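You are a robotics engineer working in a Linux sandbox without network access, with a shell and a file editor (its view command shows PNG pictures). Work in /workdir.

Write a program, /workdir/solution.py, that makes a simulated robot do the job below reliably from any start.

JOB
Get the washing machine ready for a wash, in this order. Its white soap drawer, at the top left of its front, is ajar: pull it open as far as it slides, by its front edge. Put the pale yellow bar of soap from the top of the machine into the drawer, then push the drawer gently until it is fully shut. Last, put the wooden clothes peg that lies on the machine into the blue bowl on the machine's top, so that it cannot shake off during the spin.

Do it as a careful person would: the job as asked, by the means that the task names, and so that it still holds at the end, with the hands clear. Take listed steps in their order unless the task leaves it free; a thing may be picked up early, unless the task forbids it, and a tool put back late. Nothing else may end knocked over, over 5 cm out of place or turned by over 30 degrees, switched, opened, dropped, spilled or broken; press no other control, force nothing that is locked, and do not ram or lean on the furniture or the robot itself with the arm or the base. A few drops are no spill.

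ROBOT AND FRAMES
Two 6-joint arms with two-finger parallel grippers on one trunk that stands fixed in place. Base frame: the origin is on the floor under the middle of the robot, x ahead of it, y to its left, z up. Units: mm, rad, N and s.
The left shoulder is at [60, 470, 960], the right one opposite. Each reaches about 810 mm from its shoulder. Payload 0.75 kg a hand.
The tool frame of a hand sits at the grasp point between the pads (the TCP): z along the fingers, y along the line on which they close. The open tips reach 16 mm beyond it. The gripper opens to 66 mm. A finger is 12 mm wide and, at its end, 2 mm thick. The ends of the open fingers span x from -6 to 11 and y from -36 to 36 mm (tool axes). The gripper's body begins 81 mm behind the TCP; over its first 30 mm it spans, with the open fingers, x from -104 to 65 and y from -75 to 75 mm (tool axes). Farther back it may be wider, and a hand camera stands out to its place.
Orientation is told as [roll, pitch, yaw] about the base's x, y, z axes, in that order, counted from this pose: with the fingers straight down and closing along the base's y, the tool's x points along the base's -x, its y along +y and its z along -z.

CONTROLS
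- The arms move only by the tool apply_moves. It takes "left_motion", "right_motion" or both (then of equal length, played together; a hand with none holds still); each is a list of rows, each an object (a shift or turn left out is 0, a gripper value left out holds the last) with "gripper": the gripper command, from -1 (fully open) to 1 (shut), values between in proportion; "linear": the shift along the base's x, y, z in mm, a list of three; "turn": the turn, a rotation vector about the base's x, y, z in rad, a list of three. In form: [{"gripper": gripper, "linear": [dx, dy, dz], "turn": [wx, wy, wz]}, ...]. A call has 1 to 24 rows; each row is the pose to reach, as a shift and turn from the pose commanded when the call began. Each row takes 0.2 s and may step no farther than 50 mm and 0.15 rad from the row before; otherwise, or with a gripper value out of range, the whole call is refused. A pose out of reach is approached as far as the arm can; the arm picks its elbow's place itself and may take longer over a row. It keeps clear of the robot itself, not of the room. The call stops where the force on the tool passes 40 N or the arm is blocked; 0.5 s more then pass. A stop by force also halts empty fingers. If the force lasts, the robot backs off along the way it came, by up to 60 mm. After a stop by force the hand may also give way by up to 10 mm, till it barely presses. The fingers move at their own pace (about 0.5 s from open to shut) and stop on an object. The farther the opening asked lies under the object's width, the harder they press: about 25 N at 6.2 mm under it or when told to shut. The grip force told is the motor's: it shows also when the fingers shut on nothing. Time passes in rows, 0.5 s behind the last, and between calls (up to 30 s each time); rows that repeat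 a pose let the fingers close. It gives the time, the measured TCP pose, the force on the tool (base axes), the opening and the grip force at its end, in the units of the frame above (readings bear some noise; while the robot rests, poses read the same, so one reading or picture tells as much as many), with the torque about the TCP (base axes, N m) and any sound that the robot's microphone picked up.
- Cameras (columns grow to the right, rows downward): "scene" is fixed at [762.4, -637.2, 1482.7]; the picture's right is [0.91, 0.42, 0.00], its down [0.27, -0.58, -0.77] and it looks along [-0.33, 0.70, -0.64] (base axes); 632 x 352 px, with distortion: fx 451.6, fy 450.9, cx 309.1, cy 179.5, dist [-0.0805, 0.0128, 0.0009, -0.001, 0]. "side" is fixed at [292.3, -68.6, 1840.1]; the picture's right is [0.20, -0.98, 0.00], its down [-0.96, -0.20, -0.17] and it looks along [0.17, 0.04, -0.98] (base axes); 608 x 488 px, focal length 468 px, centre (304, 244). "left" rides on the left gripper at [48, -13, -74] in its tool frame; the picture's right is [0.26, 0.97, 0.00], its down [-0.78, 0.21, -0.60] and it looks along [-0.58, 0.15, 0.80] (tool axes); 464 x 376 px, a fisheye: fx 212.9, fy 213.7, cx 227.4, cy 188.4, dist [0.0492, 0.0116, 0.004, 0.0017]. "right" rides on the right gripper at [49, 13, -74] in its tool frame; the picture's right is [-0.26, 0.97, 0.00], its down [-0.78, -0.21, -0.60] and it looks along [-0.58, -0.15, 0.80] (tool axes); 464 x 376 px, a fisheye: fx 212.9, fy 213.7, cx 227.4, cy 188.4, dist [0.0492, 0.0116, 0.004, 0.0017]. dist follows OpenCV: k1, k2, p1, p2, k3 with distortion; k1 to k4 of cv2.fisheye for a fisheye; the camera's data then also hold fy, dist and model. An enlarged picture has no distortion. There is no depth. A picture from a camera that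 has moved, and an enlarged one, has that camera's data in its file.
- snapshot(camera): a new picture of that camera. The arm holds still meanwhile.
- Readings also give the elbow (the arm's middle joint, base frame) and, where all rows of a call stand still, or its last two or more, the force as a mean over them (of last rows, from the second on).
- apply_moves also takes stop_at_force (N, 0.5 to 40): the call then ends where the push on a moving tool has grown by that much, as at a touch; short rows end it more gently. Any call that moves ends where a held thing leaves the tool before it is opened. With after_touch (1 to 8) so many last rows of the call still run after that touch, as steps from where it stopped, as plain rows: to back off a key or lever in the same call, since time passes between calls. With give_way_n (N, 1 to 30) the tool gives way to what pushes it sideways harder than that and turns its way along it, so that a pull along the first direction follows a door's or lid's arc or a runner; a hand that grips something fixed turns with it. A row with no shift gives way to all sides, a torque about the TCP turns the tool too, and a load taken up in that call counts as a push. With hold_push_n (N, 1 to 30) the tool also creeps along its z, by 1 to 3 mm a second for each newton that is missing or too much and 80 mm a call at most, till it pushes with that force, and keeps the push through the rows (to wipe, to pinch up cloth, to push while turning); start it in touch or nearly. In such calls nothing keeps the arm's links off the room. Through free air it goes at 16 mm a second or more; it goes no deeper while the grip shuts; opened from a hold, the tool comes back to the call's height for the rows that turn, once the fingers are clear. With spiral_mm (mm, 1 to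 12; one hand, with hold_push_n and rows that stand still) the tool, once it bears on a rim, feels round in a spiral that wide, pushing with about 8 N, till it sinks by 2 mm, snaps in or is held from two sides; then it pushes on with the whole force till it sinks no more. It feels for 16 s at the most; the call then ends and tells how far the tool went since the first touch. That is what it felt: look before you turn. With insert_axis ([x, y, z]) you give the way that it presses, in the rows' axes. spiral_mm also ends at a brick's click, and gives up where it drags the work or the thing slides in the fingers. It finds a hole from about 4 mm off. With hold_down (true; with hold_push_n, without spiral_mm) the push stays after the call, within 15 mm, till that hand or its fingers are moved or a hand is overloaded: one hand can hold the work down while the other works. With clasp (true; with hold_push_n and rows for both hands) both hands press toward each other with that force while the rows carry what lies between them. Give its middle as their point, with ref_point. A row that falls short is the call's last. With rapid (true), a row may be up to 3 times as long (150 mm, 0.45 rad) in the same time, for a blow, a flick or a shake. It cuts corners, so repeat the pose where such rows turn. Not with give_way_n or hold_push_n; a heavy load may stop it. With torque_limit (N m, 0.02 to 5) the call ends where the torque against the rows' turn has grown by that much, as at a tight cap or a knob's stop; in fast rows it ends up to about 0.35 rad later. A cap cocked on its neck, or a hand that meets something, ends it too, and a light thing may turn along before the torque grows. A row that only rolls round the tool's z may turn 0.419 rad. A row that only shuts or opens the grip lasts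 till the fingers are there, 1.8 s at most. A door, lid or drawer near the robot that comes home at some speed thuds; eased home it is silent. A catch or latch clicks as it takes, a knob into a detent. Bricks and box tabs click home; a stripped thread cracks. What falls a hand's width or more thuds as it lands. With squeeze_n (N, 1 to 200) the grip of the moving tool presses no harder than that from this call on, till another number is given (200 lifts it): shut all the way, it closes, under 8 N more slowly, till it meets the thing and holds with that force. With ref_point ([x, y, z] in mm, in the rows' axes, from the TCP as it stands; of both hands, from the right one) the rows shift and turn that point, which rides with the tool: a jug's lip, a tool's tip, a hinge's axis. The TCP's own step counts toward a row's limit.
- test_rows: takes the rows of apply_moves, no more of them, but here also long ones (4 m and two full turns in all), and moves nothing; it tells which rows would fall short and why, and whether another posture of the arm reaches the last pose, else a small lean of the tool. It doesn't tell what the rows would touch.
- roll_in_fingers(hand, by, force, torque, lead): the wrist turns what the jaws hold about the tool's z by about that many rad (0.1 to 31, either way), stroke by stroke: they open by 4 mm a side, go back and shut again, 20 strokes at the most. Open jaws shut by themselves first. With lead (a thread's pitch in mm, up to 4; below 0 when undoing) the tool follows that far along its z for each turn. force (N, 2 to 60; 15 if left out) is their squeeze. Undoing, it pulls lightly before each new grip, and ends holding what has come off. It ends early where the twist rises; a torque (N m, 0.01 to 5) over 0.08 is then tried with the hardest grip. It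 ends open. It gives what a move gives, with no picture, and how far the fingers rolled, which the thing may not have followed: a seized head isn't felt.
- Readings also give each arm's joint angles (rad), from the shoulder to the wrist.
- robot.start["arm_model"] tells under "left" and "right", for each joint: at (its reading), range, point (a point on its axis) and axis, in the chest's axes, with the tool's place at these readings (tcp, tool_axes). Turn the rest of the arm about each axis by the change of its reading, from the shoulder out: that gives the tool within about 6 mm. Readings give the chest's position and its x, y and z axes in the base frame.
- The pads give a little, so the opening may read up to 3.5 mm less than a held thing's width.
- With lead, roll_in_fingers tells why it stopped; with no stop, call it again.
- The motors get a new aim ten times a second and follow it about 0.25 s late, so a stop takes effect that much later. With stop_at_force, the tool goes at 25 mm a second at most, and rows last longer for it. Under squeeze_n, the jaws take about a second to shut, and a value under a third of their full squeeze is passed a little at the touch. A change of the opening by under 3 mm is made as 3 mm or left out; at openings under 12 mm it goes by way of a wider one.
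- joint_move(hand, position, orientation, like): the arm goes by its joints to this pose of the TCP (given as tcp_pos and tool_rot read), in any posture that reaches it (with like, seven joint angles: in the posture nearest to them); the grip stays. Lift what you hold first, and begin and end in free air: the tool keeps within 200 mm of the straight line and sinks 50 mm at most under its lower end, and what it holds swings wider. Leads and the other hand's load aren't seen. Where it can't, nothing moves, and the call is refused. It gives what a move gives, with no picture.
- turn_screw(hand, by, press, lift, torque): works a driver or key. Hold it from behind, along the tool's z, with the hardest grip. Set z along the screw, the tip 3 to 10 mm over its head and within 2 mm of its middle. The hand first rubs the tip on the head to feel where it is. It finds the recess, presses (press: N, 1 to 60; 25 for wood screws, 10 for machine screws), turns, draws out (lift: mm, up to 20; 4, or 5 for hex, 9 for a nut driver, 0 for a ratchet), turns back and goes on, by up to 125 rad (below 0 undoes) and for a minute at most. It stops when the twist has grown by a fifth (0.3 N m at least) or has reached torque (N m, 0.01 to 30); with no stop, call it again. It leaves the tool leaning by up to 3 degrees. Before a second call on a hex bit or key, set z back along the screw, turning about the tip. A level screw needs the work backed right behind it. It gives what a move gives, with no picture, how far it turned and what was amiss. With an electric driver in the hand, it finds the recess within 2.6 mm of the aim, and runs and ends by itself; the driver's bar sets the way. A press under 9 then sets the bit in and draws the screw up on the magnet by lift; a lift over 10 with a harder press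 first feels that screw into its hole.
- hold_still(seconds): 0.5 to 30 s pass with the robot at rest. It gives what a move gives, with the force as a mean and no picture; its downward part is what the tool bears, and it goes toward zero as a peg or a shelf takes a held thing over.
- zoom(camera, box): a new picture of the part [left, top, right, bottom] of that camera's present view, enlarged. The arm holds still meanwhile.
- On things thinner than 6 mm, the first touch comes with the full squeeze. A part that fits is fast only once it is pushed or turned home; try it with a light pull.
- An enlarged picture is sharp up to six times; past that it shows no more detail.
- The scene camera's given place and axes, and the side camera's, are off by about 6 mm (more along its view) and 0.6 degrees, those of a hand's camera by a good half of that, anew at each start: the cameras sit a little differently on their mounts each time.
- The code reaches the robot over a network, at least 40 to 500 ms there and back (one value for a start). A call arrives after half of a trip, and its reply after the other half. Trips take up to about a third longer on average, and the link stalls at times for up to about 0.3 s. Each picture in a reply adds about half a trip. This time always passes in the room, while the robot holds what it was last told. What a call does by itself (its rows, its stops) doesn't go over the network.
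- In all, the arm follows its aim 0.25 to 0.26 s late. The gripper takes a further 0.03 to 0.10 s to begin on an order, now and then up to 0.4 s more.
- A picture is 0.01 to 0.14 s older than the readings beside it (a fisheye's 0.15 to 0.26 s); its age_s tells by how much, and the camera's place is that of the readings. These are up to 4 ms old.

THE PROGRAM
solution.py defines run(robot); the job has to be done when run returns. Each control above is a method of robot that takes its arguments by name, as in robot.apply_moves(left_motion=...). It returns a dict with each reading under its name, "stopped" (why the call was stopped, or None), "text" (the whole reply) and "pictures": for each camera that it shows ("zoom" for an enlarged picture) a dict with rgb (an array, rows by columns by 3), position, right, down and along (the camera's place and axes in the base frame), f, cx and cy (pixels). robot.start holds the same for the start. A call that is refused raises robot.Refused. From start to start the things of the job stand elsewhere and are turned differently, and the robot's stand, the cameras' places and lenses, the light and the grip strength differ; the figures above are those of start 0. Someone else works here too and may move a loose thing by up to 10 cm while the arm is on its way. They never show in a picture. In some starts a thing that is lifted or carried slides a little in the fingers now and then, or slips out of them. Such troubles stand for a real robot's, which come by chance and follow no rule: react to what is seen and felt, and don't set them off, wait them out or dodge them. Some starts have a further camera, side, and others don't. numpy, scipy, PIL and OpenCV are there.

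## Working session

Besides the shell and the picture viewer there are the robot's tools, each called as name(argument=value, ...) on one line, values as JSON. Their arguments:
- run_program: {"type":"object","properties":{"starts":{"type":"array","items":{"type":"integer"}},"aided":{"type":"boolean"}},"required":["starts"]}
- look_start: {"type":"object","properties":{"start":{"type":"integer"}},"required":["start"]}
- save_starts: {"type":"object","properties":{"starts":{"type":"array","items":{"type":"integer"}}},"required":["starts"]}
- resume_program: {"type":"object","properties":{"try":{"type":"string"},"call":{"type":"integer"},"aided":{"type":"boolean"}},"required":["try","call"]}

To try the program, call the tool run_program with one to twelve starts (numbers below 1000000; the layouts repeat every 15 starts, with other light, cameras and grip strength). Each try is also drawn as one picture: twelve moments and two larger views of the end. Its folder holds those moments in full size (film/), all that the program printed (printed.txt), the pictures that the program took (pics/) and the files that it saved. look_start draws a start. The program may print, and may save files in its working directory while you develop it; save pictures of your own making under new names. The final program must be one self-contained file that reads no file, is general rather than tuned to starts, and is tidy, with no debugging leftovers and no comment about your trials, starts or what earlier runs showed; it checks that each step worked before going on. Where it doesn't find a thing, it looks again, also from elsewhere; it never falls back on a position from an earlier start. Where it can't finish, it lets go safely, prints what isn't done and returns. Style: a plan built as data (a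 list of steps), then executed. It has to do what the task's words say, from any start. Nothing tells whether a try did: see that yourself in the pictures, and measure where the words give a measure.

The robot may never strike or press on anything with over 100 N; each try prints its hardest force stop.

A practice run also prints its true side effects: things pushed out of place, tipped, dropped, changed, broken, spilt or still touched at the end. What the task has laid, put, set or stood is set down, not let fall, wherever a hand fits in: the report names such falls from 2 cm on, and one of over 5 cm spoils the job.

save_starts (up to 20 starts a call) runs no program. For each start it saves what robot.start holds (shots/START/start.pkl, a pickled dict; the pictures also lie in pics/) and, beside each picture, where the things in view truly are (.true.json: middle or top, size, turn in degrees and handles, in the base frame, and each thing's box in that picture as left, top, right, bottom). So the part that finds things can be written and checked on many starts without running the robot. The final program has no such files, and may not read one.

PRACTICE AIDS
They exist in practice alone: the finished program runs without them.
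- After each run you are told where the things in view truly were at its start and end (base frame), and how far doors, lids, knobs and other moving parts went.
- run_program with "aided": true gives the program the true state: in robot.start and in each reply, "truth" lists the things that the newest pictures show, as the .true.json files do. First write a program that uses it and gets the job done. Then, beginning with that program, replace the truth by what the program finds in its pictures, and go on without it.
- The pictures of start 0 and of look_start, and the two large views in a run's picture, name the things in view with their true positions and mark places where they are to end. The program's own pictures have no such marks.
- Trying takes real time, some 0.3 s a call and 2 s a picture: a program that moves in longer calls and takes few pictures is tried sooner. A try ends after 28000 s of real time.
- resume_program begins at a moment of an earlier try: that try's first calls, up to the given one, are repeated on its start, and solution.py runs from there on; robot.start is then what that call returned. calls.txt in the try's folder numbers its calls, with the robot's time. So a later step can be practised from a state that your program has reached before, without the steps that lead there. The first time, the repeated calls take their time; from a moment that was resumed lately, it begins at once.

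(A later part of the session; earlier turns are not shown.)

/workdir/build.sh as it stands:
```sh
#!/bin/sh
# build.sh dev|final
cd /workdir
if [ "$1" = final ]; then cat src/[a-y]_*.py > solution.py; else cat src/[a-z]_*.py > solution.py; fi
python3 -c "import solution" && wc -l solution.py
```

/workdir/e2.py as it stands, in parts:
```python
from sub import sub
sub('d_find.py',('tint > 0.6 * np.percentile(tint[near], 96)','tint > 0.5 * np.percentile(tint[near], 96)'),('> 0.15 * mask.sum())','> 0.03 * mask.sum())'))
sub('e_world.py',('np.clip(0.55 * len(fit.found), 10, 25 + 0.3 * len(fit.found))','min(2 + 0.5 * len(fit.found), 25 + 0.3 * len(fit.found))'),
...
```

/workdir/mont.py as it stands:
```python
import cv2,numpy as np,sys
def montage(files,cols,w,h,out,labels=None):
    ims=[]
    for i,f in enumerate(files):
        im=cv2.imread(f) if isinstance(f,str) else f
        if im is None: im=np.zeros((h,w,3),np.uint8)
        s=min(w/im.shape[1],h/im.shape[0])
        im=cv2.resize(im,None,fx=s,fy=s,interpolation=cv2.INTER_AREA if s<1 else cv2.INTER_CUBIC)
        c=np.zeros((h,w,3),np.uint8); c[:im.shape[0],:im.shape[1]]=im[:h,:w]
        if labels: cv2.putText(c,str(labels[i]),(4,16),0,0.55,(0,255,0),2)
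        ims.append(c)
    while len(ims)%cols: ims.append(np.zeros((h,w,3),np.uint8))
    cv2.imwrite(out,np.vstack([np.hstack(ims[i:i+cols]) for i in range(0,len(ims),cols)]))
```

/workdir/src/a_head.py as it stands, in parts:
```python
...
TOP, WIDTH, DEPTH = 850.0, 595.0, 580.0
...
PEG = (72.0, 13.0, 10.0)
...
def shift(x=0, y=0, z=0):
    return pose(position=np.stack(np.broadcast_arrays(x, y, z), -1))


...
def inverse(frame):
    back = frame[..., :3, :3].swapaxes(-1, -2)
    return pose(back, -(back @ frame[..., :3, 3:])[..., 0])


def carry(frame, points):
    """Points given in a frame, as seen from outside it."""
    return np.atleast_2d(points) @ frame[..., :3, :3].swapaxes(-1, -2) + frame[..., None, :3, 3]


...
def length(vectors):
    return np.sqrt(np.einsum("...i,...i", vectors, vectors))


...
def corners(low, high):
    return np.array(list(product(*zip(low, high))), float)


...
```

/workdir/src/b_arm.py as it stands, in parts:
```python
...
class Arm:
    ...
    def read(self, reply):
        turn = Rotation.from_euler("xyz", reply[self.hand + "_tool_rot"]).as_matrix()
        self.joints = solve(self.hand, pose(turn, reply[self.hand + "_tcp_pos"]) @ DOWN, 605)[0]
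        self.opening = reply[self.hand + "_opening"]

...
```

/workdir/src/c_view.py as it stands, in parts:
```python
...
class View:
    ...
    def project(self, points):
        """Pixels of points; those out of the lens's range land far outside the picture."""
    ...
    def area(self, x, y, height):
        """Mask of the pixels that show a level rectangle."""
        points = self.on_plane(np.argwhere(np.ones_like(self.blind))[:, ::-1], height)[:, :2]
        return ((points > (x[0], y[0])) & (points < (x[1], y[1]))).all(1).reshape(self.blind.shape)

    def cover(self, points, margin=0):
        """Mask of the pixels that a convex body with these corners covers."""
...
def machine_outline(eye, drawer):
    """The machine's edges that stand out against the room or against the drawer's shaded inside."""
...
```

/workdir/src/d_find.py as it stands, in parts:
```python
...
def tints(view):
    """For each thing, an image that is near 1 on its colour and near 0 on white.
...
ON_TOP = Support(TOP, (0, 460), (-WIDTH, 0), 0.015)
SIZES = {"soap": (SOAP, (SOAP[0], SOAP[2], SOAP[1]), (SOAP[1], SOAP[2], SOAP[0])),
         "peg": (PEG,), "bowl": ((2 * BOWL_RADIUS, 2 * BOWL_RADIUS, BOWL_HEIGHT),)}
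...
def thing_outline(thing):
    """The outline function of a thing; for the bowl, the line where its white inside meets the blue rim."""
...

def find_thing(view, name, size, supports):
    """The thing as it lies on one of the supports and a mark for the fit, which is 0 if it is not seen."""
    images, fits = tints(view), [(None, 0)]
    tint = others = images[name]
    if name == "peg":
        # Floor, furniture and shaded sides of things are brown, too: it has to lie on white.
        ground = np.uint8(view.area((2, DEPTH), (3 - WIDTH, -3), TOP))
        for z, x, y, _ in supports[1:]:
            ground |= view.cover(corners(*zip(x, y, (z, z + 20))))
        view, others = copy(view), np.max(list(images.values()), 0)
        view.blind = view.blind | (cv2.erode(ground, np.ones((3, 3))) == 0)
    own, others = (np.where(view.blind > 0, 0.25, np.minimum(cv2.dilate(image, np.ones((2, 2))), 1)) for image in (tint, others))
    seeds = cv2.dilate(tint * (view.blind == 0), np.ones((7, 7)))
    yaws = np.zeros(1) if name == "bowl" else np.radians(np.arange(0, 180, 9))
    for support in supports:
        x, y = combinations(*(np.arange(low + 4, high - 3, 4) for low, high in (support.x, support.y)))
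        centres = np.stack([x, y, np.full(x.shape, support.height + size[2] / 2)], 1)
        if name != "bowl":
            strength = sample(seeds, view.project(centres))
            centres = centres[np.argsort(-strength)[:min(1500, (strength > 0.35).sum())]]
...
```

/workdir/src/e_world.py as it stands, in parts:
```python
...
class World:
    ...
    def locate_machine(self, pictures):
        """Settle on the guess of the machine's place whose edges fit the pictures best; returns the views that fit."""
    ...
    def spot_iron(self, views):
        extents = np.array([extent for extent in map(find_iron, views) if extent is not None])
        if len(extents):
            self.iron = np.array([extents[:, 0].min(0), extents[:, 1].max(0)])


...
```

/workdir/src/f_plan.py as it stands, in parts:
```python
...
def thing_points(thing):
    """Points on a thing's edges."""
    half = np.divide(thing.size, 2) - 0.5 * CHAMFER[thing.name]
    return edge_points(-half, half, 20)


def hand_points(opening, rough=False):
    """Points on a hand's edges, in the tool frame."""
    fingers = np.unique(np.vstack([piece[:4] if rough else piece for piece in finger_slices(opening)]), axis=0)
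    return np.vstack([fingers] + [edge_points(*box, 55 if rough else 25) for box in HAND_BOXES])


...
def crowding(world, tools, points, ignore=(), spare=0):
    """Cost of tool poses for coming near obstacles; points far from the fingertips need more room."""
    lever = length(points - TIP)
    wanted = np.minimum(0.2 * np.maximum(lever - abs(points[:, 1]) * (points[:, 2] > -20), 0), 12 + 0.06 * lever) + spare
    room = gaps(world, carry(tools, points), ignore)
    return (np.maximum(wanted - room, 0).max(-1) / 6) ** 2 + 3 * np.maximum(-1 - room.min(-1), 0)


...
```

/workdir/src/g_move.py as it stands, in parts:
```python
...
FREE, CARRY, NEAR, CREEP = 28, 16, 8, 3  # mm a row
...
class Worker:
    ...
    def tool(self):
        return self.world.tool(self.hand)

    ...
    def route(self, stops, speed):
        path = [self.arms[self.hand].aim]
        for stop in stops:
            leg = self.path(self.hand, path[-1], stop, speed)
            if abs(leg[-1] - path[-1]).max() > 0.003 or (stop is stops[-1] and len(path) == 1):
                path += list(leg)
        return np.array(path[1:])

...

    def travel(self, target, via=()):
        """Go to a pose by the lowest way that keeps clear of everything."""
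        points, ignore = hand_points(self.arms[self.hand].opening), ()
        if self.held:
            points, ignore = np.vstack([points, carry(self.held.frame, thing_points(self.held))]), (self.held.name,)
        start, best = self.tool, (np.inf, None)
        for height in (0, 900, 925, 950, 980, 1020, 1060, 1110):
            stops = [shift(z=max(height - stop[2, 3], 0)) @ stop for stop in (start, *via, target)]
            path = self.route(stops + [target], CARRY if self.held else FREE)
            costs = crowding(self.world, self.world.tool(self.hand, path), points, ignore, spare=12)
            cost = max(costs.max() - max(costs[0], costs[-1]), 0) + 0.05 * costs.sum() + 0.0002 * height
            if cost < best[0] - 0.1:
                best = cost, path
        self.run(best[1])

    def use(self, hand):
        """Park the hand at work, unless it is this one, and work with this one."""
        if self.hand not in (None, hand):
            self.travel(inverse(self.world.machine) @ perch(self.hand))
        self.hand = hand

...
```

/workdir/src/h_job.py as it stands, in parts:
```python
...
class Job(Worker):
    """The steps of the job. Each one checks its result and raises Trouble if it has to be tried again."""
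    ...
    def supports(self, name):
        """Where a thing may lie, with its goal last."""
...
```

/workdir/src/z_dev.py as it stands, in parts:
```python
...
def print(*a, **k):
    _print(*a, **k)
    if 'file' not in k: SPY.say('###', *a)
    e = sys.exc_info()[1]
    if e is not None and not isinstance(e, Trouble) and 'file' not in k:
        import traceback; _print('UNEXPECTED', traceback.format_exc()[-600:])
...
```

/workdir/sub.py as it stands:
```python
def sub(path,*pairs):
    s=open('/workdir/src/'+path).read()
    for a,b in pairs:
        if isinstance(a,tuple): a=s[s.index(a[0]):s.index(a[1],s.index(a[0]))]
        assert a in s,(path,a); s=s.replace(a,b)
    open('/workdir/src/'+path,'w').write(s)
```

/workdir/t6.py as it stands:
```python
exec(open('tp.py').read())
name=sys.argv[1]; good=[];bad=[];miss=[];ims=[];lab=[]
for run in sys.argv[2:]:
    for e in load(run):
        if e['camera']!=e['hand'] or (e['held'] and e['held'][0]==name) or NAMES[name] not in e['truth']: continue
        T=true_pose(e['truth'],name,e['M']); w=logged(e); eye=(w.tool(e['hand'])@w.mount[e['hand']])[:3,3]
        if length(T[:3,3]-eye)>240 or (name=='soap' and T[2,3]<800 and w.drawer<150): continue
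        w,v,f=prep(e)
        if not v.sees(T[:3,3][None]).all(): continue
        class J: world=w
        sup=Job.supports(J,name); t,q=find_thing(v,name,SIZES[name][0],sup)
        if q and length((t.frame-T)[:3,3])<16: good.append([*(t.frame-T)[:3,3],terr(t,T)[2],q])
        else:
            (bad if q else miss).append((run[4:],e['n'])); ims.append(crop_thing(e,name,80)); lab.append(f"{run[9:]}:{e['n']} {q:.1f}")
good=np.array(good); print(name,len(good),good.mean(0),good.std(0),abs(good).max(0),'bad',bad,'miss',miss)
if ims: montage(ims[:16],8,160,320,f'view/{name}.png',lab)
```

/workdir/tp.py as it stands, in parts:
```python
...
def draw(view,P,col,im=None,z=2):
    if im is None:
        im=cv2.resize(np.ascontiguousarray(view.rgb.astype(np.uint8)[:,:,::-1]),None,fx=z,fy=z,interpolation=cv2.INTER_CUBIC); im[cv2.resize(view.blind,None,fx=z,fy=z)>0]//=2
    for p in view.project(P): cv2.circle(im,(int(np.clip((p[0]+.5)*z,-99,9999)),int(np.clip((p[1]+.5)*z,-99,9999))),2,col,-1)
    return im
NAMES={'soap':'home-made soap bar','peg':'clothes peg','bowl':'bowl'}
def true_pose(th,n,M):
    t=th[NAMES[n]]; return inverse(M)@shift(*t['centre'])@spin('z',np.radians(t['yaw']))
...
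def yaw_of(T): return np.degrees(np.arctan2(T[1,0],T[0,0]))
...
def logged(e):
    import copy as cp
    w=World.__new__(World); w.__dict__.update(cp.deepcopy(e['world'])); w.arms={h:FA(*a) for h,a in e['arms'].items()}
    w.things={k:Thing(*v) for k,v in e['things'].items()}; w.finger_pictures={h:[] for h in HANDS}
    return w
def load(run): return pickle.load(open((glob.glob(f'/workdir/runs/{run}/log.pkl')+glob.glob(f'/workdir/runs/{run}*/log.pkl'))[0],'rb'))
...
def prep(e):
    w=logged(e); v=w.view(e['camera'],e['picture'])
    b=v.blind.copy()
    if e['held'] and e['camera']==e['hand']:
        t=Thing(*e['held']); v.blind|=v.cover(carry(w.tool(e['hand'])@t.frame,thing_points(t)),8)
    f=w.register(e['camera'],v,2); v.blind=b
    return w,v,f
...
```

View /workdir/runs/028_start72/film.png

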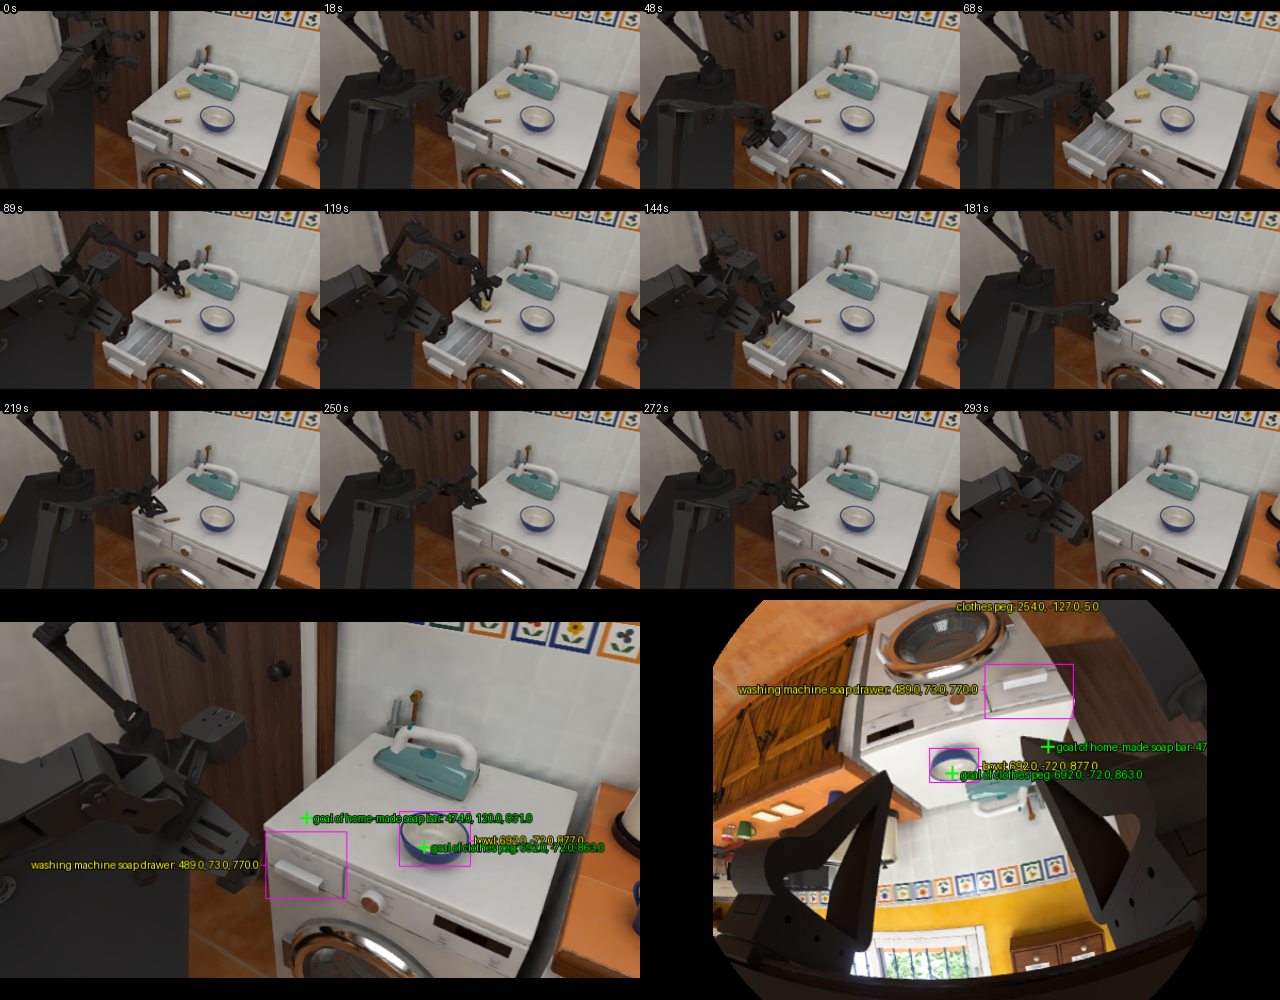

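```bash
cd /workdir; cat > t21.py <<'E'
exec(open('tp.py').read())
ims=[];lab=[];name=sys.argv[1]
for run,n in [a.split(':') for a in sys.argv[2:]]:
    e=[e for e in load(run) if e['n']==int(n)][0]; w,v,f=prep(e)
    class J: world=w
    t,q=find_thing(v,name,SIZES[name][0],Job.supports(J,name))
    im=draw(v,machine_outline(v.eye,w.drawer)[0],(0,255,0))
    if t:
        for p in v.project(carry(t.frame,thing_outline(t)(carry(inverse(t.frame),v.eye)[0],0)[0])): cv2.circle(im,(int((p[0]+.5)*2),int((p[1]+.5)*2)),1,(0,0,255),-1)
    print(run,n,e['camera'],f and f'{f.found.sum()}/{len(f.found)}',f'{q:.2f}',t and t.frame[:3,3], v.doubt)
    ims.append(im); lab.append(f'{n} {q:.2f}')
montage(ims,2,800,600,'view/a.png',lab)
E
python3 t21.py peg 028_start72:124 028_start72:125 028_start72:126 028_start72:132
```

```text
028_start72 124 scene 29/38 0.00 None 0.9664807190401724
028_start72 125 right 18/21 0.00 None 2.072829885369764
028_start72 126 left 20/33 0.67 [ 372.9 -548.   855.1] 3.382167434245401
028_start72 132 left 19/32 0.66 [ 255.4 -548.2  856.3] 3.359119941335337
```

View /workdir/view/a.png

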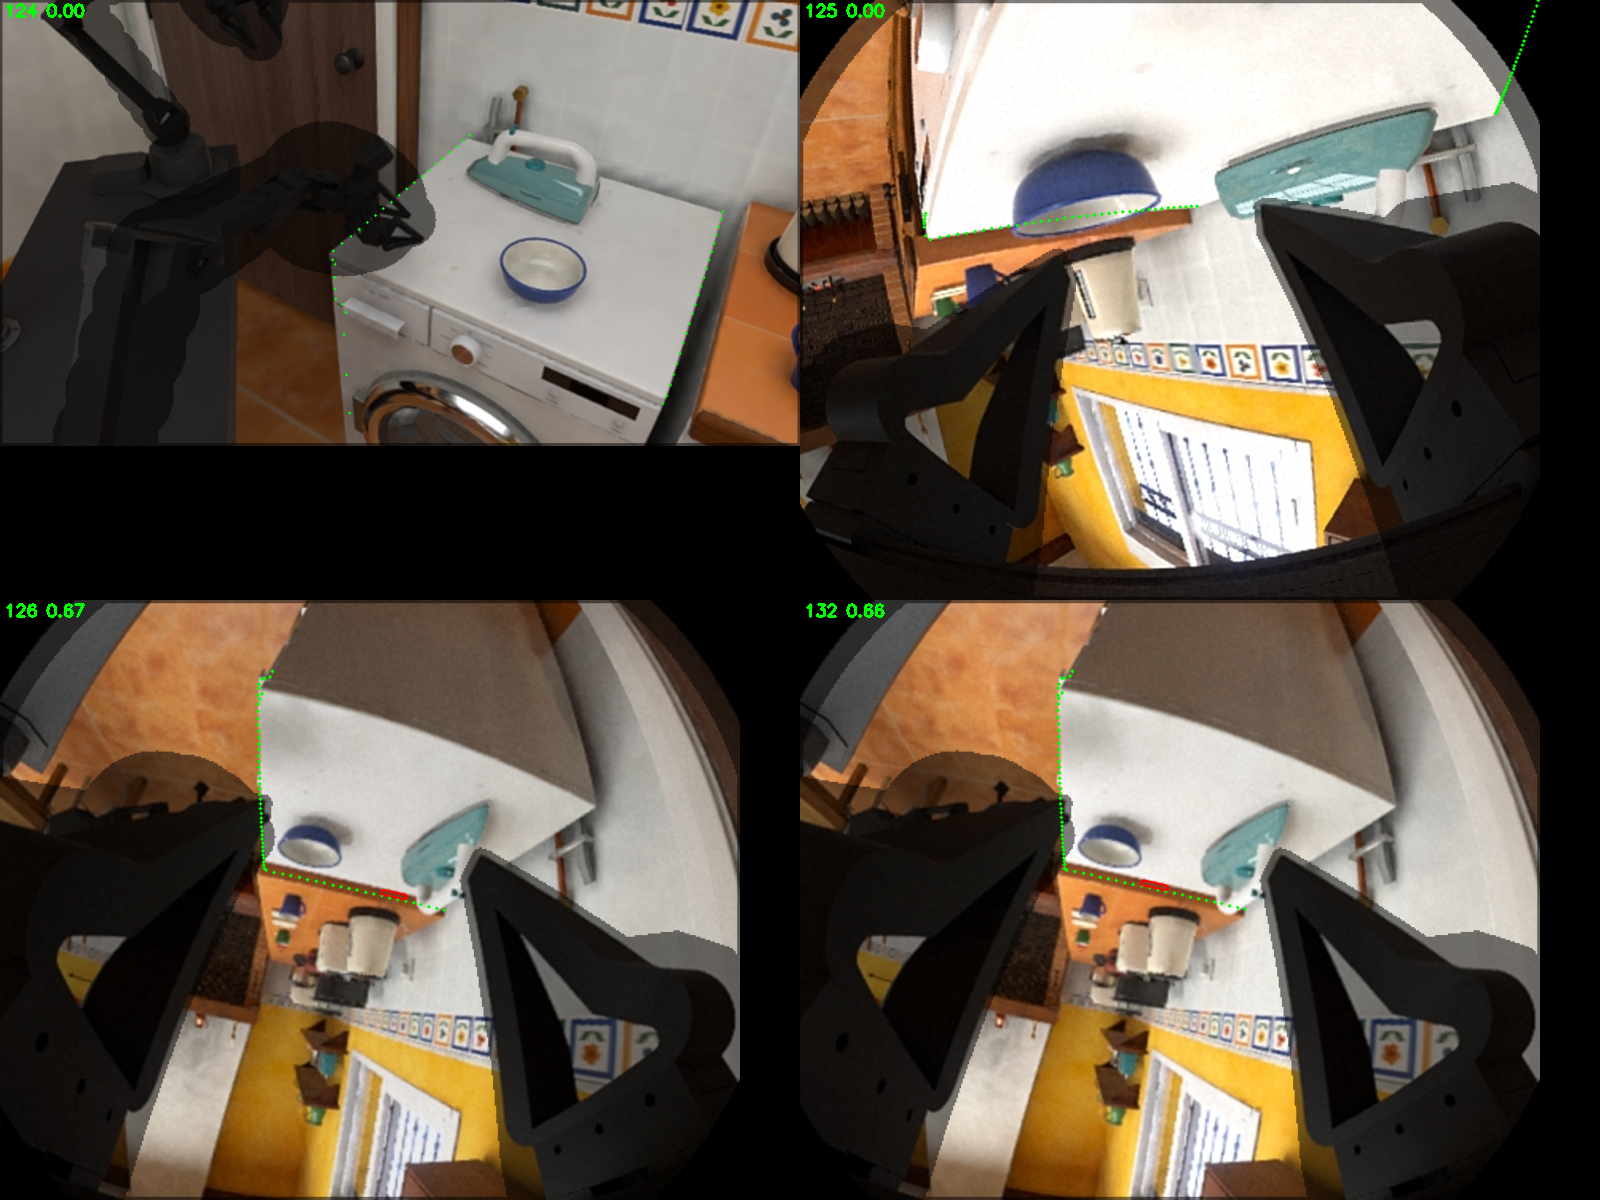

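```bash
cd /workdir; cat > t22.py <<'E'
exec(open('tp.py').read())
seen=set();tot=set()
for f in sorted(glob.glob('runs/*/log.pkl')):
    run=f.split('/')[1]; s=int(run.split('start')[1])
    if run[:3] in('024','025','026') and 0: continue
    try: L=pickle.load(open(f,'rb'))
    except Exception: continue
    if not L or not isinstance(L,list) or 'truth' not in L[0] or L[0].get('M') is None: continue
    tot.add(s)
    for n in NAMES:
        prev=None;touched=False
        for e in L:
            if NAMES[n] not in e['truth']: continue
            T=true_pose(e['truth'],n,e['M']); p=T[:3,3]
            if e['held'] and e['held'][0]==n: prev=None; continue
            if prev is not None and length(p-prev[0])>25 and abs(p[2]-prev[0][2])<3 and p[2]>800 and (s,n) not in seen:
                seen.add((s,n)); print(run,'L',s%15,n,e['n'],prev[0][:2],'->',p[:2],f'{length(p-prev[0]):.0f} dyaw {yaw_of(T)-prev[1]:.0f}', 'bowl',true_pose(e['truth'],'bowl',e['M'])[:2,3])
            prev=(p,yaw_of(T))
print(len(tot))
E
python3 t22.py
```

```text
014_start1 L 1 peg 127 [105.7 -42.4] -> [ 54.8 -65.1] 56 dyaw 0 bowl [ 131.2 -288.5]
014_start3 L 3 soap 30 [113.  -80.5] -> [  91.  -144.5] 68 dyaw 1 bowl [ 151.  -479.5]
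017_start4 L 4 peg 92 [  55.  -182.5] -> [  82.  -131.5] 58 dyaw -7 bowl [ 121.  -381.5]
017_start8 L 8 soap 33 [  32.  -147.5] -> [  73.  -205.5] 71 dyaw -3 bowl [ 249.  -308.5]
018_start13 L 13 soap 31 [  74.  -235.5] -> [ 159.  -223.5] 86 dyaw 1 bowl [ 257.  -457.5]
018_start16 L 1 peg 102 [ 223.1 -107.5] -> [141.1 -70.7] 90 dyaw -13 bowl [ 131.2 -288.5]
021_start0 L 0 soap 31 [127.  -66.5] -> [  60.  -131.5] 93 dyaw -3 bowl [ 178.  -251.5]
021_start14 L 14 peg 75 [  93.7 -140.7] -> [  97.9 -195.9] 55 dyaw -5 bowl [ 151.7 -297.7]
022_start3 L 3 peg 77 [  42.  -247.5] -> [  45.  -309.5] 62 dyaw -4 bowl [ 151.  -479.5]
022_start5 L 5 soap 33 [ 163.  -218.5] -> [ 136.  -290.5] 77 dyaw 1 bowl [  92.  -431.5]
023_start46 L 1 soap 35 [ 163.7 -158.4] -> [ 126.9 -103.3] 66 dyaw 2 bowl [ 131.2 -288.5]
024_start51 L 6 soap 8 [ 35.  -94.5] -> [ 92.  -74.5] 60 dyaw -1 bowl [ 125.  -357.5]
025_start47 L 2 soap 30 [ 131.  -138.5] -> [  60.  -102.5] 80 dyaw 1 bowl [ 112.  -458.5]
028_start60 L 0 soap 31 [127.  -66.5] -> [ 106.  -164.5] 100 dyaw 0 bowl [ 178.  -251.5]
028_start61 L 1 soap 34 [ 163.7 -158.4] -> [ 145.3 -108.9] 53 dyaw 2 bowl [ 131.2 -288.5]
028_start68 L 8 soap 30 [  32.  -147.5] -> [ 105.  -208.5] 95 dyaw 0 bowl [ 249.  -308.5]
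028_start74 L 14 soap 29 [213.9 -57.3] -> [123.4 -81.3] 94 dyaw 2 bowl [ 151.7 -297.7]
38
```

```bash
cd /workdir; python3 - <<'E'
from sub import sub
sub('g_move.py',
(("    def travel(self, target, via=()):","    def use(self, hand):"),
'''    def travel(self, target, via=()):
        """Go to a pose by the lowest way that keeps clear of everything; with a load, gain height on the way."""
        points, ignore, speed = hand_points(self.arms[self.hand].opening), (), FREE
        starts = [self.tool]
        if self.held:
            points = np.vstack([points, carry(self.held.frame, thing_points(self.held))])
            ignore, speed = (self.held.name,), CARRY
            line = self.world.tool(self.hand, self.route([(*via, target)[0]], NEAR))
            starts = [line[int(share * len(line))] for share in (0.8, 0.6, 0.4, 0.2)] + starts
        best = np.inf, None
        for height, start in product((0, 900, 925, 950, 980, 1020, 1060, 1110), starts):
            stops = [shift(z=max(height - stop[2, 3], 0)) @ stop for stop in (start, *via, target)]
            path = self.route(stops + [target], speed)
            costs = crowding(self.world, self.world.tool(self.hand, path), points, ignore, spare=12)
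            cost = max(costs.max() - max(costs[0], costs[-1]), 0) + 0.05 * costs.sum() + 0.0002 * height
            if cost < best[0] - 0.1:
                best = cost, path
        self.run(best[1])

'''))
sub('d_find.py',
("""        # Floor, furniture and shaded sides of things are brown, too: it has to lie on white.
        ground = np.uint8(view.area((2, DEPTH), (3 - WIDTH, -3), TOP))
        for z, x, y, _ in supports[1:]:
            ground |= view.cover(corners(*zip(x, y, (z, z + 20))))
        view, others = copy(view), np.max(list(images.values()), 0)
        view.blind = view.blind | (cv2.erode(ground, np.ones((3, 3))) == 0)
""","""        view, others = on_white(view, tint, supports), np.max(list(images.values()), 0)
"""),
("""def find_thing(""",'''def on_white(view, brown, supports):
    """The view with all masked out but the top and what stands on it, as floor and furniture are brown like the peg."""
    ground = np.uint8(view.area((2, DEPTH), (3 - WIDTH, -3), TOP))
    for z, x, y, _ in supports[1:]:
        ground |= view.cover(corners(*zip(x, y, (z, z + 20))))
    outside = cv2.erode(ground, np.ones((3, 3))) == 0
    for _ in range(6):
        outside |= (cv2.dilate(np.uint8(outside & (brown > 0.3)), np.ones((3, 3))) > 0) & (brown > 0.3)
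    view = copy(view)
    view.blind = view.blind | outside
    return view


def find_thing('''))
E
./build.sh dev; python3 t21.py peg 028_start72:126 028_start72:129 028_start72:132 028_start72:92; python3 t6.py peg 022_start1 023_start46 028_start61 028_start72 028_start74 028_start60 023_start55 023_start49
```

```text
1650 solution.py
028_start72 126 left 20/33 0.00 None 3.382167434245401
028_start72 129 left 19/32 0.00 None 3.3626431659249043
028_start72 132 left 19/32 0.00 None 3.359119941335337
028_start72 92 right 32/38 0.94 [  42.1 -191.9  853.8] 2.4094569562511765
peg 73 [-4.   1.6  0.3 -0.1  0.9] [3.4 3.2 1.8 0.7 0.1] [10.3 10.5  6.9  3.6  1. ] bad [('start1', 117), ('start1', 125), ('start1', 127), ('start1', 137), ('start1', 141), ('start1', 147), ('start1', 153), ('start1', 157), ('start1', 159), ('start1', 162), ('start61', 38)] miss [('start1', 119), ('start1', 121), ('start1', 130), ('start1', 132), ('start1', 139), ('start1', 145), ('start1', 165), ('start1', 168), ('start46', 39), ('start72', 53), ('start55', 32), ('start49', 30), ('start49', 46), ('start49', 83)]
```

```bash
cd /workdir; python3 t21.py peg 028_start61:38 023_start46:39 023_start55:32 023_start49:30
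```

```text
028_start61 38 left 24/24 0.60 [224.8 -91.5 858.3] 4.647771191158248
023_start46 39 left 35/35 0.00 [219.8 -93.7 854.7] 2.944356372813153
023_start55 32 right 69/87 0.00 None 3.0529287658274336
023_start49 30 left 50/51 0.00 [  67.8 -187.   854. ] 2.1220838436764797
```

View /workdir/view/a.png

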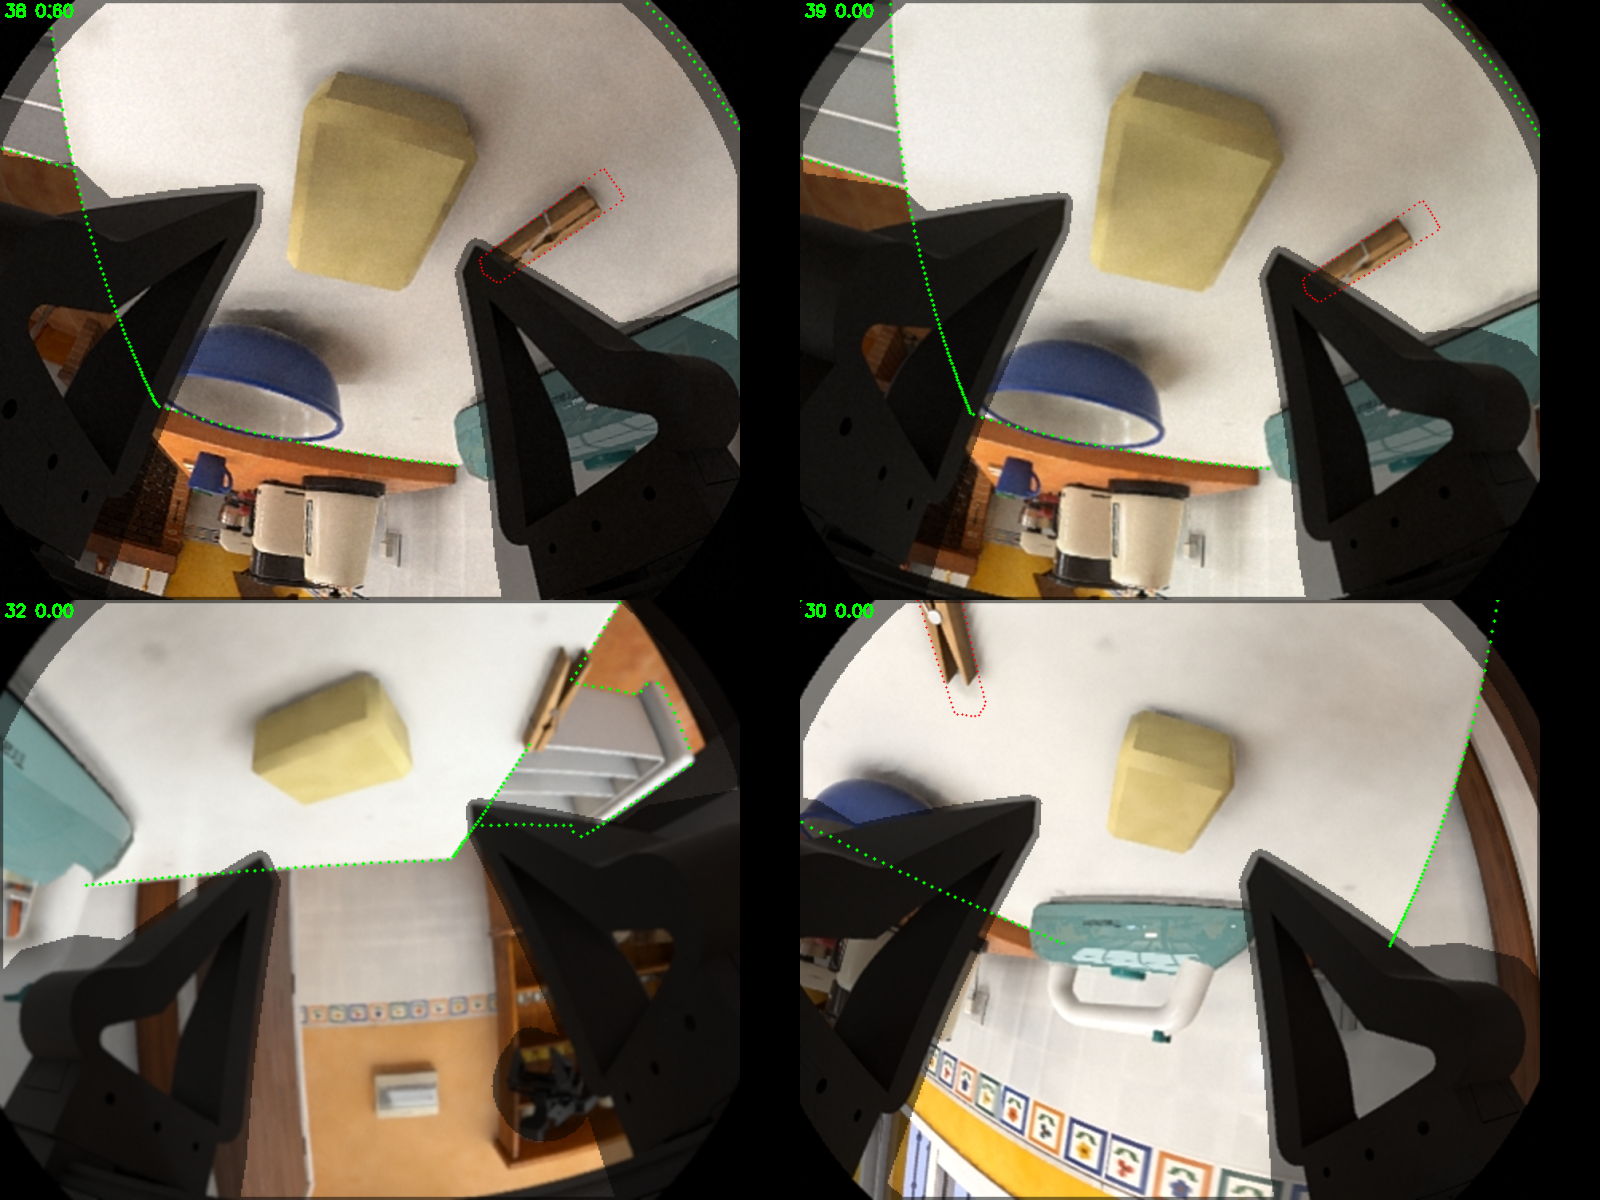

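```bash
cd /workdir; cat > t23.py <<'E'
exec(open('tp.py').read())
# survey on logged pictures: per-view detections
for run in sys.argv[1:]:
    L=load(run); first=[]
    for e in L:
        if e['hand'] is not None: break
        first.append(e)
    e=first[-1]; w=logged(e); views=w.locate_machine({x['camera']:x['picture'] for x in first}); w.spot_iron(views); o=f'{run} L{int(run.split("start")[1])%15} {len(views)}/{len(first)}'
    for n in NAMES:
        T=true_pose(e['truth'],n,e['M']); o+=f' | {n}'
        for v in views:
            t,q=find_thing(v,n,SIZES[n][0],(ON_TOP,)); o+=' --' if not q else f' {q:.1f}:{length((t.frame-T)[:2,3]):.0f}'
    print(o,flush=True)
E
(python3 t23.py $(ls runs | grep -E '^023|^026_start55') > o1.txt &  python3 t23.py $(ls runs | grep ^028) > o2.txt; wait); cat o1.txt o2.txt
```

```text
023_start46 L1 4/4 | soap 1.0:3 0.9:6 0.8:12 1.0:9 | peg 1.0:2 0.7:2 -- 0.9:8 | bowl 1.0:3 1.0:4 0.8:5 1.0:8
023_start47 L2 4/4 | soap 1.0:2 1.0:3 0.8:9 1.0:3 | peg 0.8:9 0.9:4 0.8:5 -- | bowl 1.0:1 1.0:4 1.0:1 --
023_start49 L4 4/4 | soap 1.0:4 1.0:3 1.0:2 1.0:12 | peg 1.0:3 0.8:2 1.0:5 0.9:6 | bowl 1.0:3 1.0:4 1.0:5 0.8:13
023_start51 L6 4/4 | soap 1.0:3 1.0:8 0.9:4 1.0:4 | peg 0.8:2 0.9:9 0.9:3 0.8:1 | bowl 1.0:2 1.0:8 1.0:5 --
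023_start52 L7 4/4 | soap 1.0:3 0.9:6 0.8:4 1.0:8 | peg 0.8:2 0.7:21 0.8:5 -- | bowl 1.0:4 1.0:2 0.9:5 --
023_start53 L8 4/4 | soap 1.0:3 0.9:9 1.0:3 1.0:6 | peg 0.8:1 0.9:6 0.9:3 -- | bowl 1.0:3 1.0:9 1.0:3 0.7:4
023_start54 L9 4/4 | soap 1.0:2 1.0:6 1.0:3 -- | peg 0.9:2 0.9:5 0.8:5 -- | bowl 1.0:3 0.9:2 1.0:2 --
023_start55 L10 4/4 | soap 1.0:2 1.0:3 1.0:3 0.7:5 | peg -- -- 0.8:208 -- | bowl 1.0:2 0.7:3 1.0:6 --
023_start56 L11 4/4 | soap 1.0:3 1.0:6 0.9:7 -- | peg 0.8:9 1.0:5 0.6:11 0.8:55 | bowl 1.0:3 0.8:3 0.8:15 --
023_start58 L13 4/4 | soap 1.0:1 1.0:3 1.0:3 -- | peg 0.9:2 1.0:3 0.9:1 -- | bowl 1.0:2 1.0:3 -- --
026_start55 L10 4/4 | soap 1.0:2 1.0:3 1.0:3 0.7:5 | peg -- -- 0.8:208 -- | bowl 1.0:2 0.7:3 1.0:6 --
028_start60 L0 3/3 | soap 0.9:3 0.8:6 1.0:10 | peg 0.9:3 0.9:5 0.8:19 | bowl 1.0:2 1.0:4 0.8:14
028_start61 L1 3/3 | soap 0.8:6 0.8:10 0.9:6 | peg -- -- 0.8:5 | bowl 0.9:6 0.9:5 1.0:5
028_start62 L2 3/3 | soap 1.0:2 0.6:6 1.0:3 | peg 1.0:3 0.8:2 -- | bowl 1.0:4 1.0:5 --
028_start63 L3 3/3 | soap 1.0:1 0.8:5 1.0:5 | peg 0.8:2 1.0:5 -- | bowl 1.0:2 1.0:3 --
028_start64 L4 2/3 | soap 1.0:4 1.0:3 | peg 0.9:3 0.9:7 | bowl 1.0:4 1.0:4
028_start65 L5 3/3 | soap 1.0:6 1.0:4 1.0:5 | peg 0.9:4 0.9:2 0.7:18 | bowl 1.0:4 1.0:4 --
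028_start67 L7 3/3 | soap 1.0:3 1.0:4 1.0:6 | peg 0.8:2 0.8:33 0.9:8 | bowl 1.0:1 1.0:4 --
028_start68 L8 3/3 | soap 1.0:4 1.0:5 1.0:1 | peg 0.8:2 0.9:3 -- | bowl 1.0:4 1.0:7 0.7:10
028_start69 L9 3/3 | soap 1.0:3 1.0:2 -- | peg 0.8:3 0.8:4 -- | bowl 1.0:4 1.0:1 --
028_start72 L12 3/3 | soap 1.0:6 -- 1.0:3 | peg 1.0:5 0.9:9 0.8:3 | bowl 1.0:5 1.0:12 0.7:10
028_start73 L13 3/3 | soap 1.0:5 1.0:4 -- | peg 0.9:6 0.9:2 -- | bowl 1.0:10 1.0:5 --
028_start74 L14 3/3 | soap 1.0:6 -- 1.0:8 | peg 1.0:10 0.6:15 1.0:6 | bowl 0.7:12 -- --
```

```bash
cd /workdir; grep -E 'spot peg|PICK peg' runs/023_start55/dev.txt | cut -c1-170;  cat > t24.py <<'E'
exec(open('tp.py').read())
run=sys.argv[1]; L=load(run); first=[]
for e in L:
    if e['hand'] is not None: break
    first.append(e)
e=first[-1]; w=logged(e); views=w.locate_machine({x['camera']:x['picture'] for x in first}); ims=[];lab=[]
T=true_pose(e['truth'],'peg',e['M']); half=40
for v in views:
    t,q=find_thing(v,'peg',PEG,(ON_TOP,)); print(q,t and t.frame[:3,3],T[:3,3])
    for P in (T,)+((t.frame,) if q else ()):
        u=np.clip(v.project(P[:3,3][None])[0].astype(int),0,[v.rgb.shape[1],v.rgb.shape[0]])
        cut=lambda im: cv2.resize(np.pad(im,((half,half),(half,half),(0,0)))[u[1]:u[1]+2*half,u[0]:u[0]+2*half],(300,300),interpolation=cv2.INTER_NEAREST)
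        b=cv2.cvtColor(np.clip(tints(v)['peg']*170,0,255).astype(np.uint8),cv2.COLOR_GRAY2BGR); b[on_white(v,tints(v)['peg'],(ON_TOP,)).blind>0,0]=160
        ims.append(np.vstack([cut(np.ascontiguousarray(v.rgb.astype(np.uint8)[:,:,::-1])),cut(b)])); lab.append('')
montage(ims,len(ims),300,600,'view/a.png',lab)
E
python3 t24.py 023_start55
```

```text
[6 t8] spot peg 4 (array([  11.1, -286.5,  854.6]), (72.0, 13.0, 10.0), 'err [ 0.1  0.  -0.4] 1 tilt 0')
[93 t206] PICK peg right cost 0.0 turn 0 y0.00 l0.15 r0.00 [ 0.   0.  -4.3]
[96 t219] spot peg 1 (array([   8.1, -289.7,  854.6]), (72.0, 13.0, 10.0), 'err [-2.9 -3.2 -0.4] -1 tilt 0')
[99 t224] spot peg 1 (array([   9. , -291.2,  853.9]), (72.0, 13.0, 10.0), 'err [-2.  -4.7 -1.1] -1 tilt 0')
[115 t255] spot peg 1 (array([ 111.8, -509.6,  864.6]), (72.0, 13.0, 10.0), 'err [-5.2 -1.1 -0.4] 0 tilt 0')
0 None [  11.  -286.5  855. ]
0.0 [ 352.2 -294.3  854.9] [  11.  -286.5  855. ]
0.7545454545454546 [ 80.6 -90.  857.6] [  11.  -286.5  855. ]
0 None [  11.  -286.5  855. ]
```

View /workdir/view/a.png

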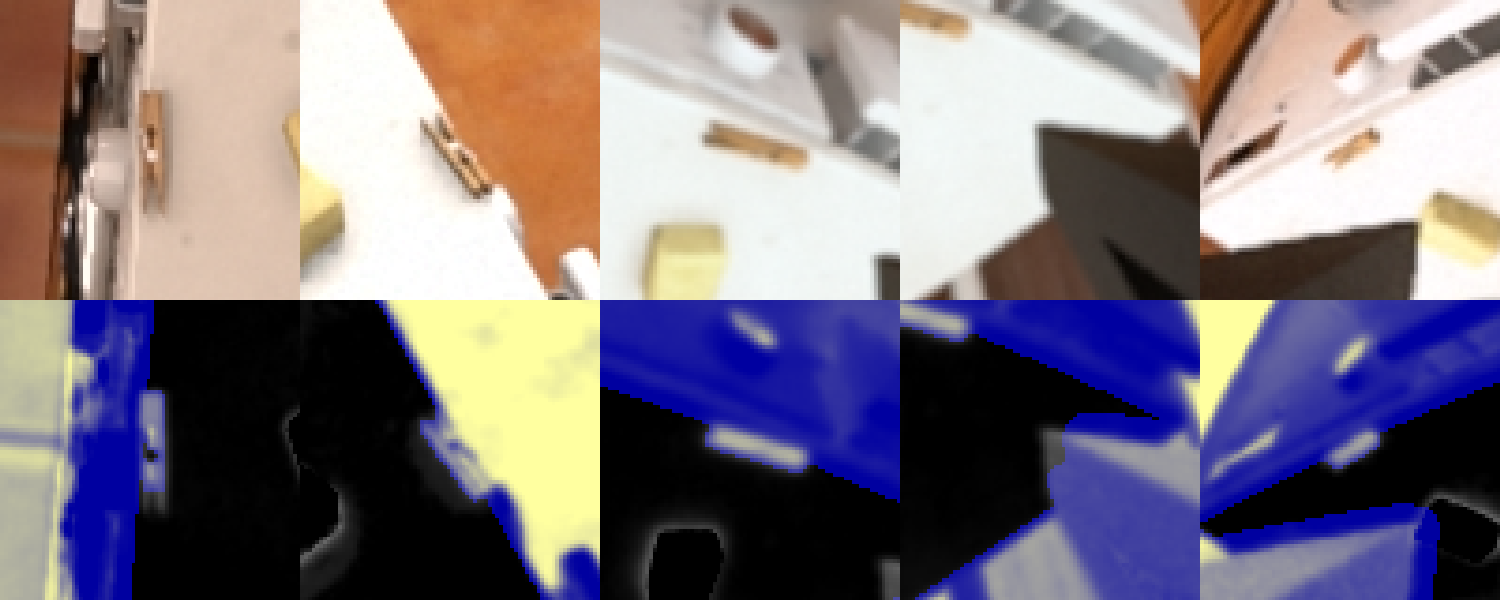

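```bash
cd /workdir; python3 - <<'E'
from sub import sub
sub('d_find.py',
(("    outside = cv2.erode(ground","    return view"),
'''    hidden = view.blind | (cv2.erode(ground, np.ones((3, 3))) == 0)
    _, patches = cv2.connectedComponents(np.uint8(brown > 0.3))
    foreign = np.bincount(patches.ravel(), hidden.ravel()) > 0.85 * np.bincount(patches.ravel())
    view = copy(view)
    view.blind = hidden | (cv2.dilate(hidden, np.ones((13, 13))) & foreign[patches] & (patches > 0))
'''))
E
./build.sh dev; python3 t21.py peg 028_start72:126 028_start72:129 028_start72:132 023_start55:96 023_start55:99; (python3 t23.py $(ls runs | grep -E '^023|^026_start55|start10$') > o1.txt &  python3 t23.py $(ls runs | grep ^028) > o2.txt; wait); cat o1.txt o2.txt | cut -d'|' -f1,3
```

```text
1650 solution.py
028_start72 126 left 20/33 0.00 None 3.382167434245401
028_start72 129 left 19/32 0.00 None 3.3626431659249043
028_start72 132 left 19/32 0.00 None 3.359119941335337
023_start55 96 right 56/56 0.61 [   8.3 -290.2  854.7] 3.1549218643751975
023_start55 99 right 55/56 0.72 [   9.2 -291.1  853.6] 3.074295021291412
018_start10 L10 4/4 | peg -- -- 0.7:8 0.8:491 
023_start46 L1 4/4 | peg 1.0:2 0.7:2 -- 0.9:8 
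023_start47 L2 4/4 | peg 0.8:9 0.9:4 0.8:5 -- 
023_start49 L4 4/4 | peg 1.0:3 0.8:2 1.0:5 0.9:6 
023_start51 L6 4/4 | peg 0.8:2 0.9:9 0.9:3 0.8:1 
023_start52 L7 4/4 | peg 0.8:2 0.6:20 0.8:5 -- 
023_start53 L8 4/4 | peg 0.8:1 0.9:6 0.9:3 -- 
023_start54 L9 4/4 | peg 0.9:2 0.9:5 0.8:5 -- 
023_start55 L10 4/4 | peg 0.7:0 -- 0.7:8 0.7:7 
023_start56 L11 4/4 | peg 0.8:9 1.0:5 0.6:11 -- 
023_start58 L13 4/4 | peg 0.9:2 1.0:3 0.9:1 -- 
026_start55 L10 4/4 | peg 0.7:0 -- 0.7:8 0.7:7 
028_start60 L0 3/3 | peg 0.9:3 0.9:5 -- 
028_start61 L1 3/3 | peg -- -- 0.8:5 
028_start62 L2 3/3 | peg 1.0:3 0.8:2 -- 
028_start63 L3 3/3 | peg 1.0:2 1.0:5 -- 
028_start64 L4 2/3 | peg 0.9:3 0.6:11 
028_start65 L5 3/3 | peg 0.9:4 0.9:2 -- 
028_start67 L7 3/3 | peg 0.8:2 0.8:33 0.9:8 
028_start68 L8 3/3 | peg 0.8:2 0.9:3 -- 
028_start69 L9 3/3 | peg 0.8:3 0.8:4 -- 
028_start72 L12 3/3 | peg 1.0:5 0.9:9 0.8:3 
028_start73 L13 3/3 | peg 0.9:6 0.9:2 -- 
028_start74 L14 3/3 | peg 1.0:10 -- 1.0:6 
```

```bash
cd /workdir; python3 - <<'E'
from sub import sub
sub('d_find.py',
(("def on_white(","def find_thing("),
'''def without_browns(view, brown, supports):
    """The view with those brown patches masked out that belong to the room or the robot rather than to the top."""
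    ground = np.uint8(view.area((2, DEPTH), (3 - WIDTH, -3), TOP))
    for z, x, y, _ in supports[1:]:
        ground |= view.cover(corners(*zip(x, y, (z, z + 20))))
    elsewhere = view.blind | (cv2.erode(ground, np.ones((3, 3))) == 0)
    _, patches = cv2.connectedComponents(np.uint8(brown > 0.3))
    foreign = np.bincount(patches.ravel(), elsewhere.ravel()) > 0.8 * np.bincount(patches.ravel())
    view = copy(view)
    view.blind = view.blind | (cv2.dilate(elsewhere, np.ones((13, 13))) & foreign[patches] & (patches > 0))
    return view


'''),("on_white(view","without_browns(view"))
E
sed -i 's/on_white/without_browns/' t24.py
./build.sh dev; python3 t21.py peg 028_start72:126 028_start72:129 028_start72:132 023_start55:96 023_start55:99; (python3 t23.py $(ls runs | grep -E '^023|^026_start55|start10$') > o1.txt &  python3 t23.py $(ls runs | grep ^028) > o2.txt; wait); cat o1.txt o2.txt | cut -d'|' -f1,3; python3 t24.py 018_start10
```

```text
1650 solution.py
028_start72 126 left 20/33 0.00 None 3.382167434245401
028_start72 129 left 19/32 0.00 None 3.3626431659249043
028_start72 132 left 19/32 0.00 None 3.359119941335337
023_start55 96 right 56/56 0.61 [   8.3 -290.2  854.7] 3.1549218643751975
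023_start55 99 right 55/56 0.72 [   9.2 -291.1  853.6] 3.074295021291412
018_start10 L10 4/4 | peg -- -- 0.8:6 0.8:73 
023_start46 L1 4/4 | peg 1.0:2 0.7:2 -- 0.9:8 
023_start47 L2 4/4 | peg 0.8:9 0.9:4 0.8:5 -- 
023_start49 L4 4/4 | peg 1.0:3 0.8:2 1.0:5 0.9:6 
023_start51 L6 4/4 | peg 0.8:2 0.9:9 0.9:3 0.8:1 
023_start52 L7 4/4 | peg 0.8:2 0.6:21 0.8:8 -- 
023_start53 L8 4/4 | peg 0.8:1 0.9:6 0.9:3 -- 
023_start54 L9 4/4 | peg 0.9:2 0.9:5 0.8:5 -- 
023_start55 L10 4/4 | peg 0.9:0 -- 0.8:6 0.9:5 
023_start56 L11 4/4 | peg 0.8:9 1.0:5 0.6:11 -- 
023_start58 L13 4/4 | peg 0.9:2 1.0:3 0.9:1 -- 
026_start55 L10 4/4 | peg 0.9:0 -- 0.8:6 0.9:5 
028_start60 L0 3/3 | peg 0.9:3 0.9:5 -- 
028_start61 L1 3/3 | peg -- -- 0.8:5 
028_start62 L2 3/3 | peg 1.0:3 0.8:2 -- 
028_start63 L3 3/3 | peg 1.0:2 1.0:3 -- 
028_start64 L4 2/3 | peg 0.8:3 -- 
028_start65 L5 3/3 | peg 0.9:5 0.9:2 -- 
028_start67 L7 3/3 | peg 0.8:2 0.8:3 0.9:8 
028_start68 L8 3/3 | peg 0.8:2 0.9:3 -- 
028_start69 L9 3/3 | peg 0.8:3 0.8:4 -- 
028_start72 L12 3/3 | peg 1.0:5 0.9:9 0.8:3 
028_start73 L13 3/3 | peg 0.9:6 0.9:2 -- 
028_start74 L14 3/3 | peg 1.0:10 -- 1.0:6 
0 None [  11.  -286.5  855. ]
0 None [  11.  -286.5  855. ]
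0.8484848484848485 [   7.5 -281.9  853.1] [  11.  -286.5  855. ]
0.7903225806451613 [   2.2 -214.2  855.2] [  11.  -286.5  855. ]
```

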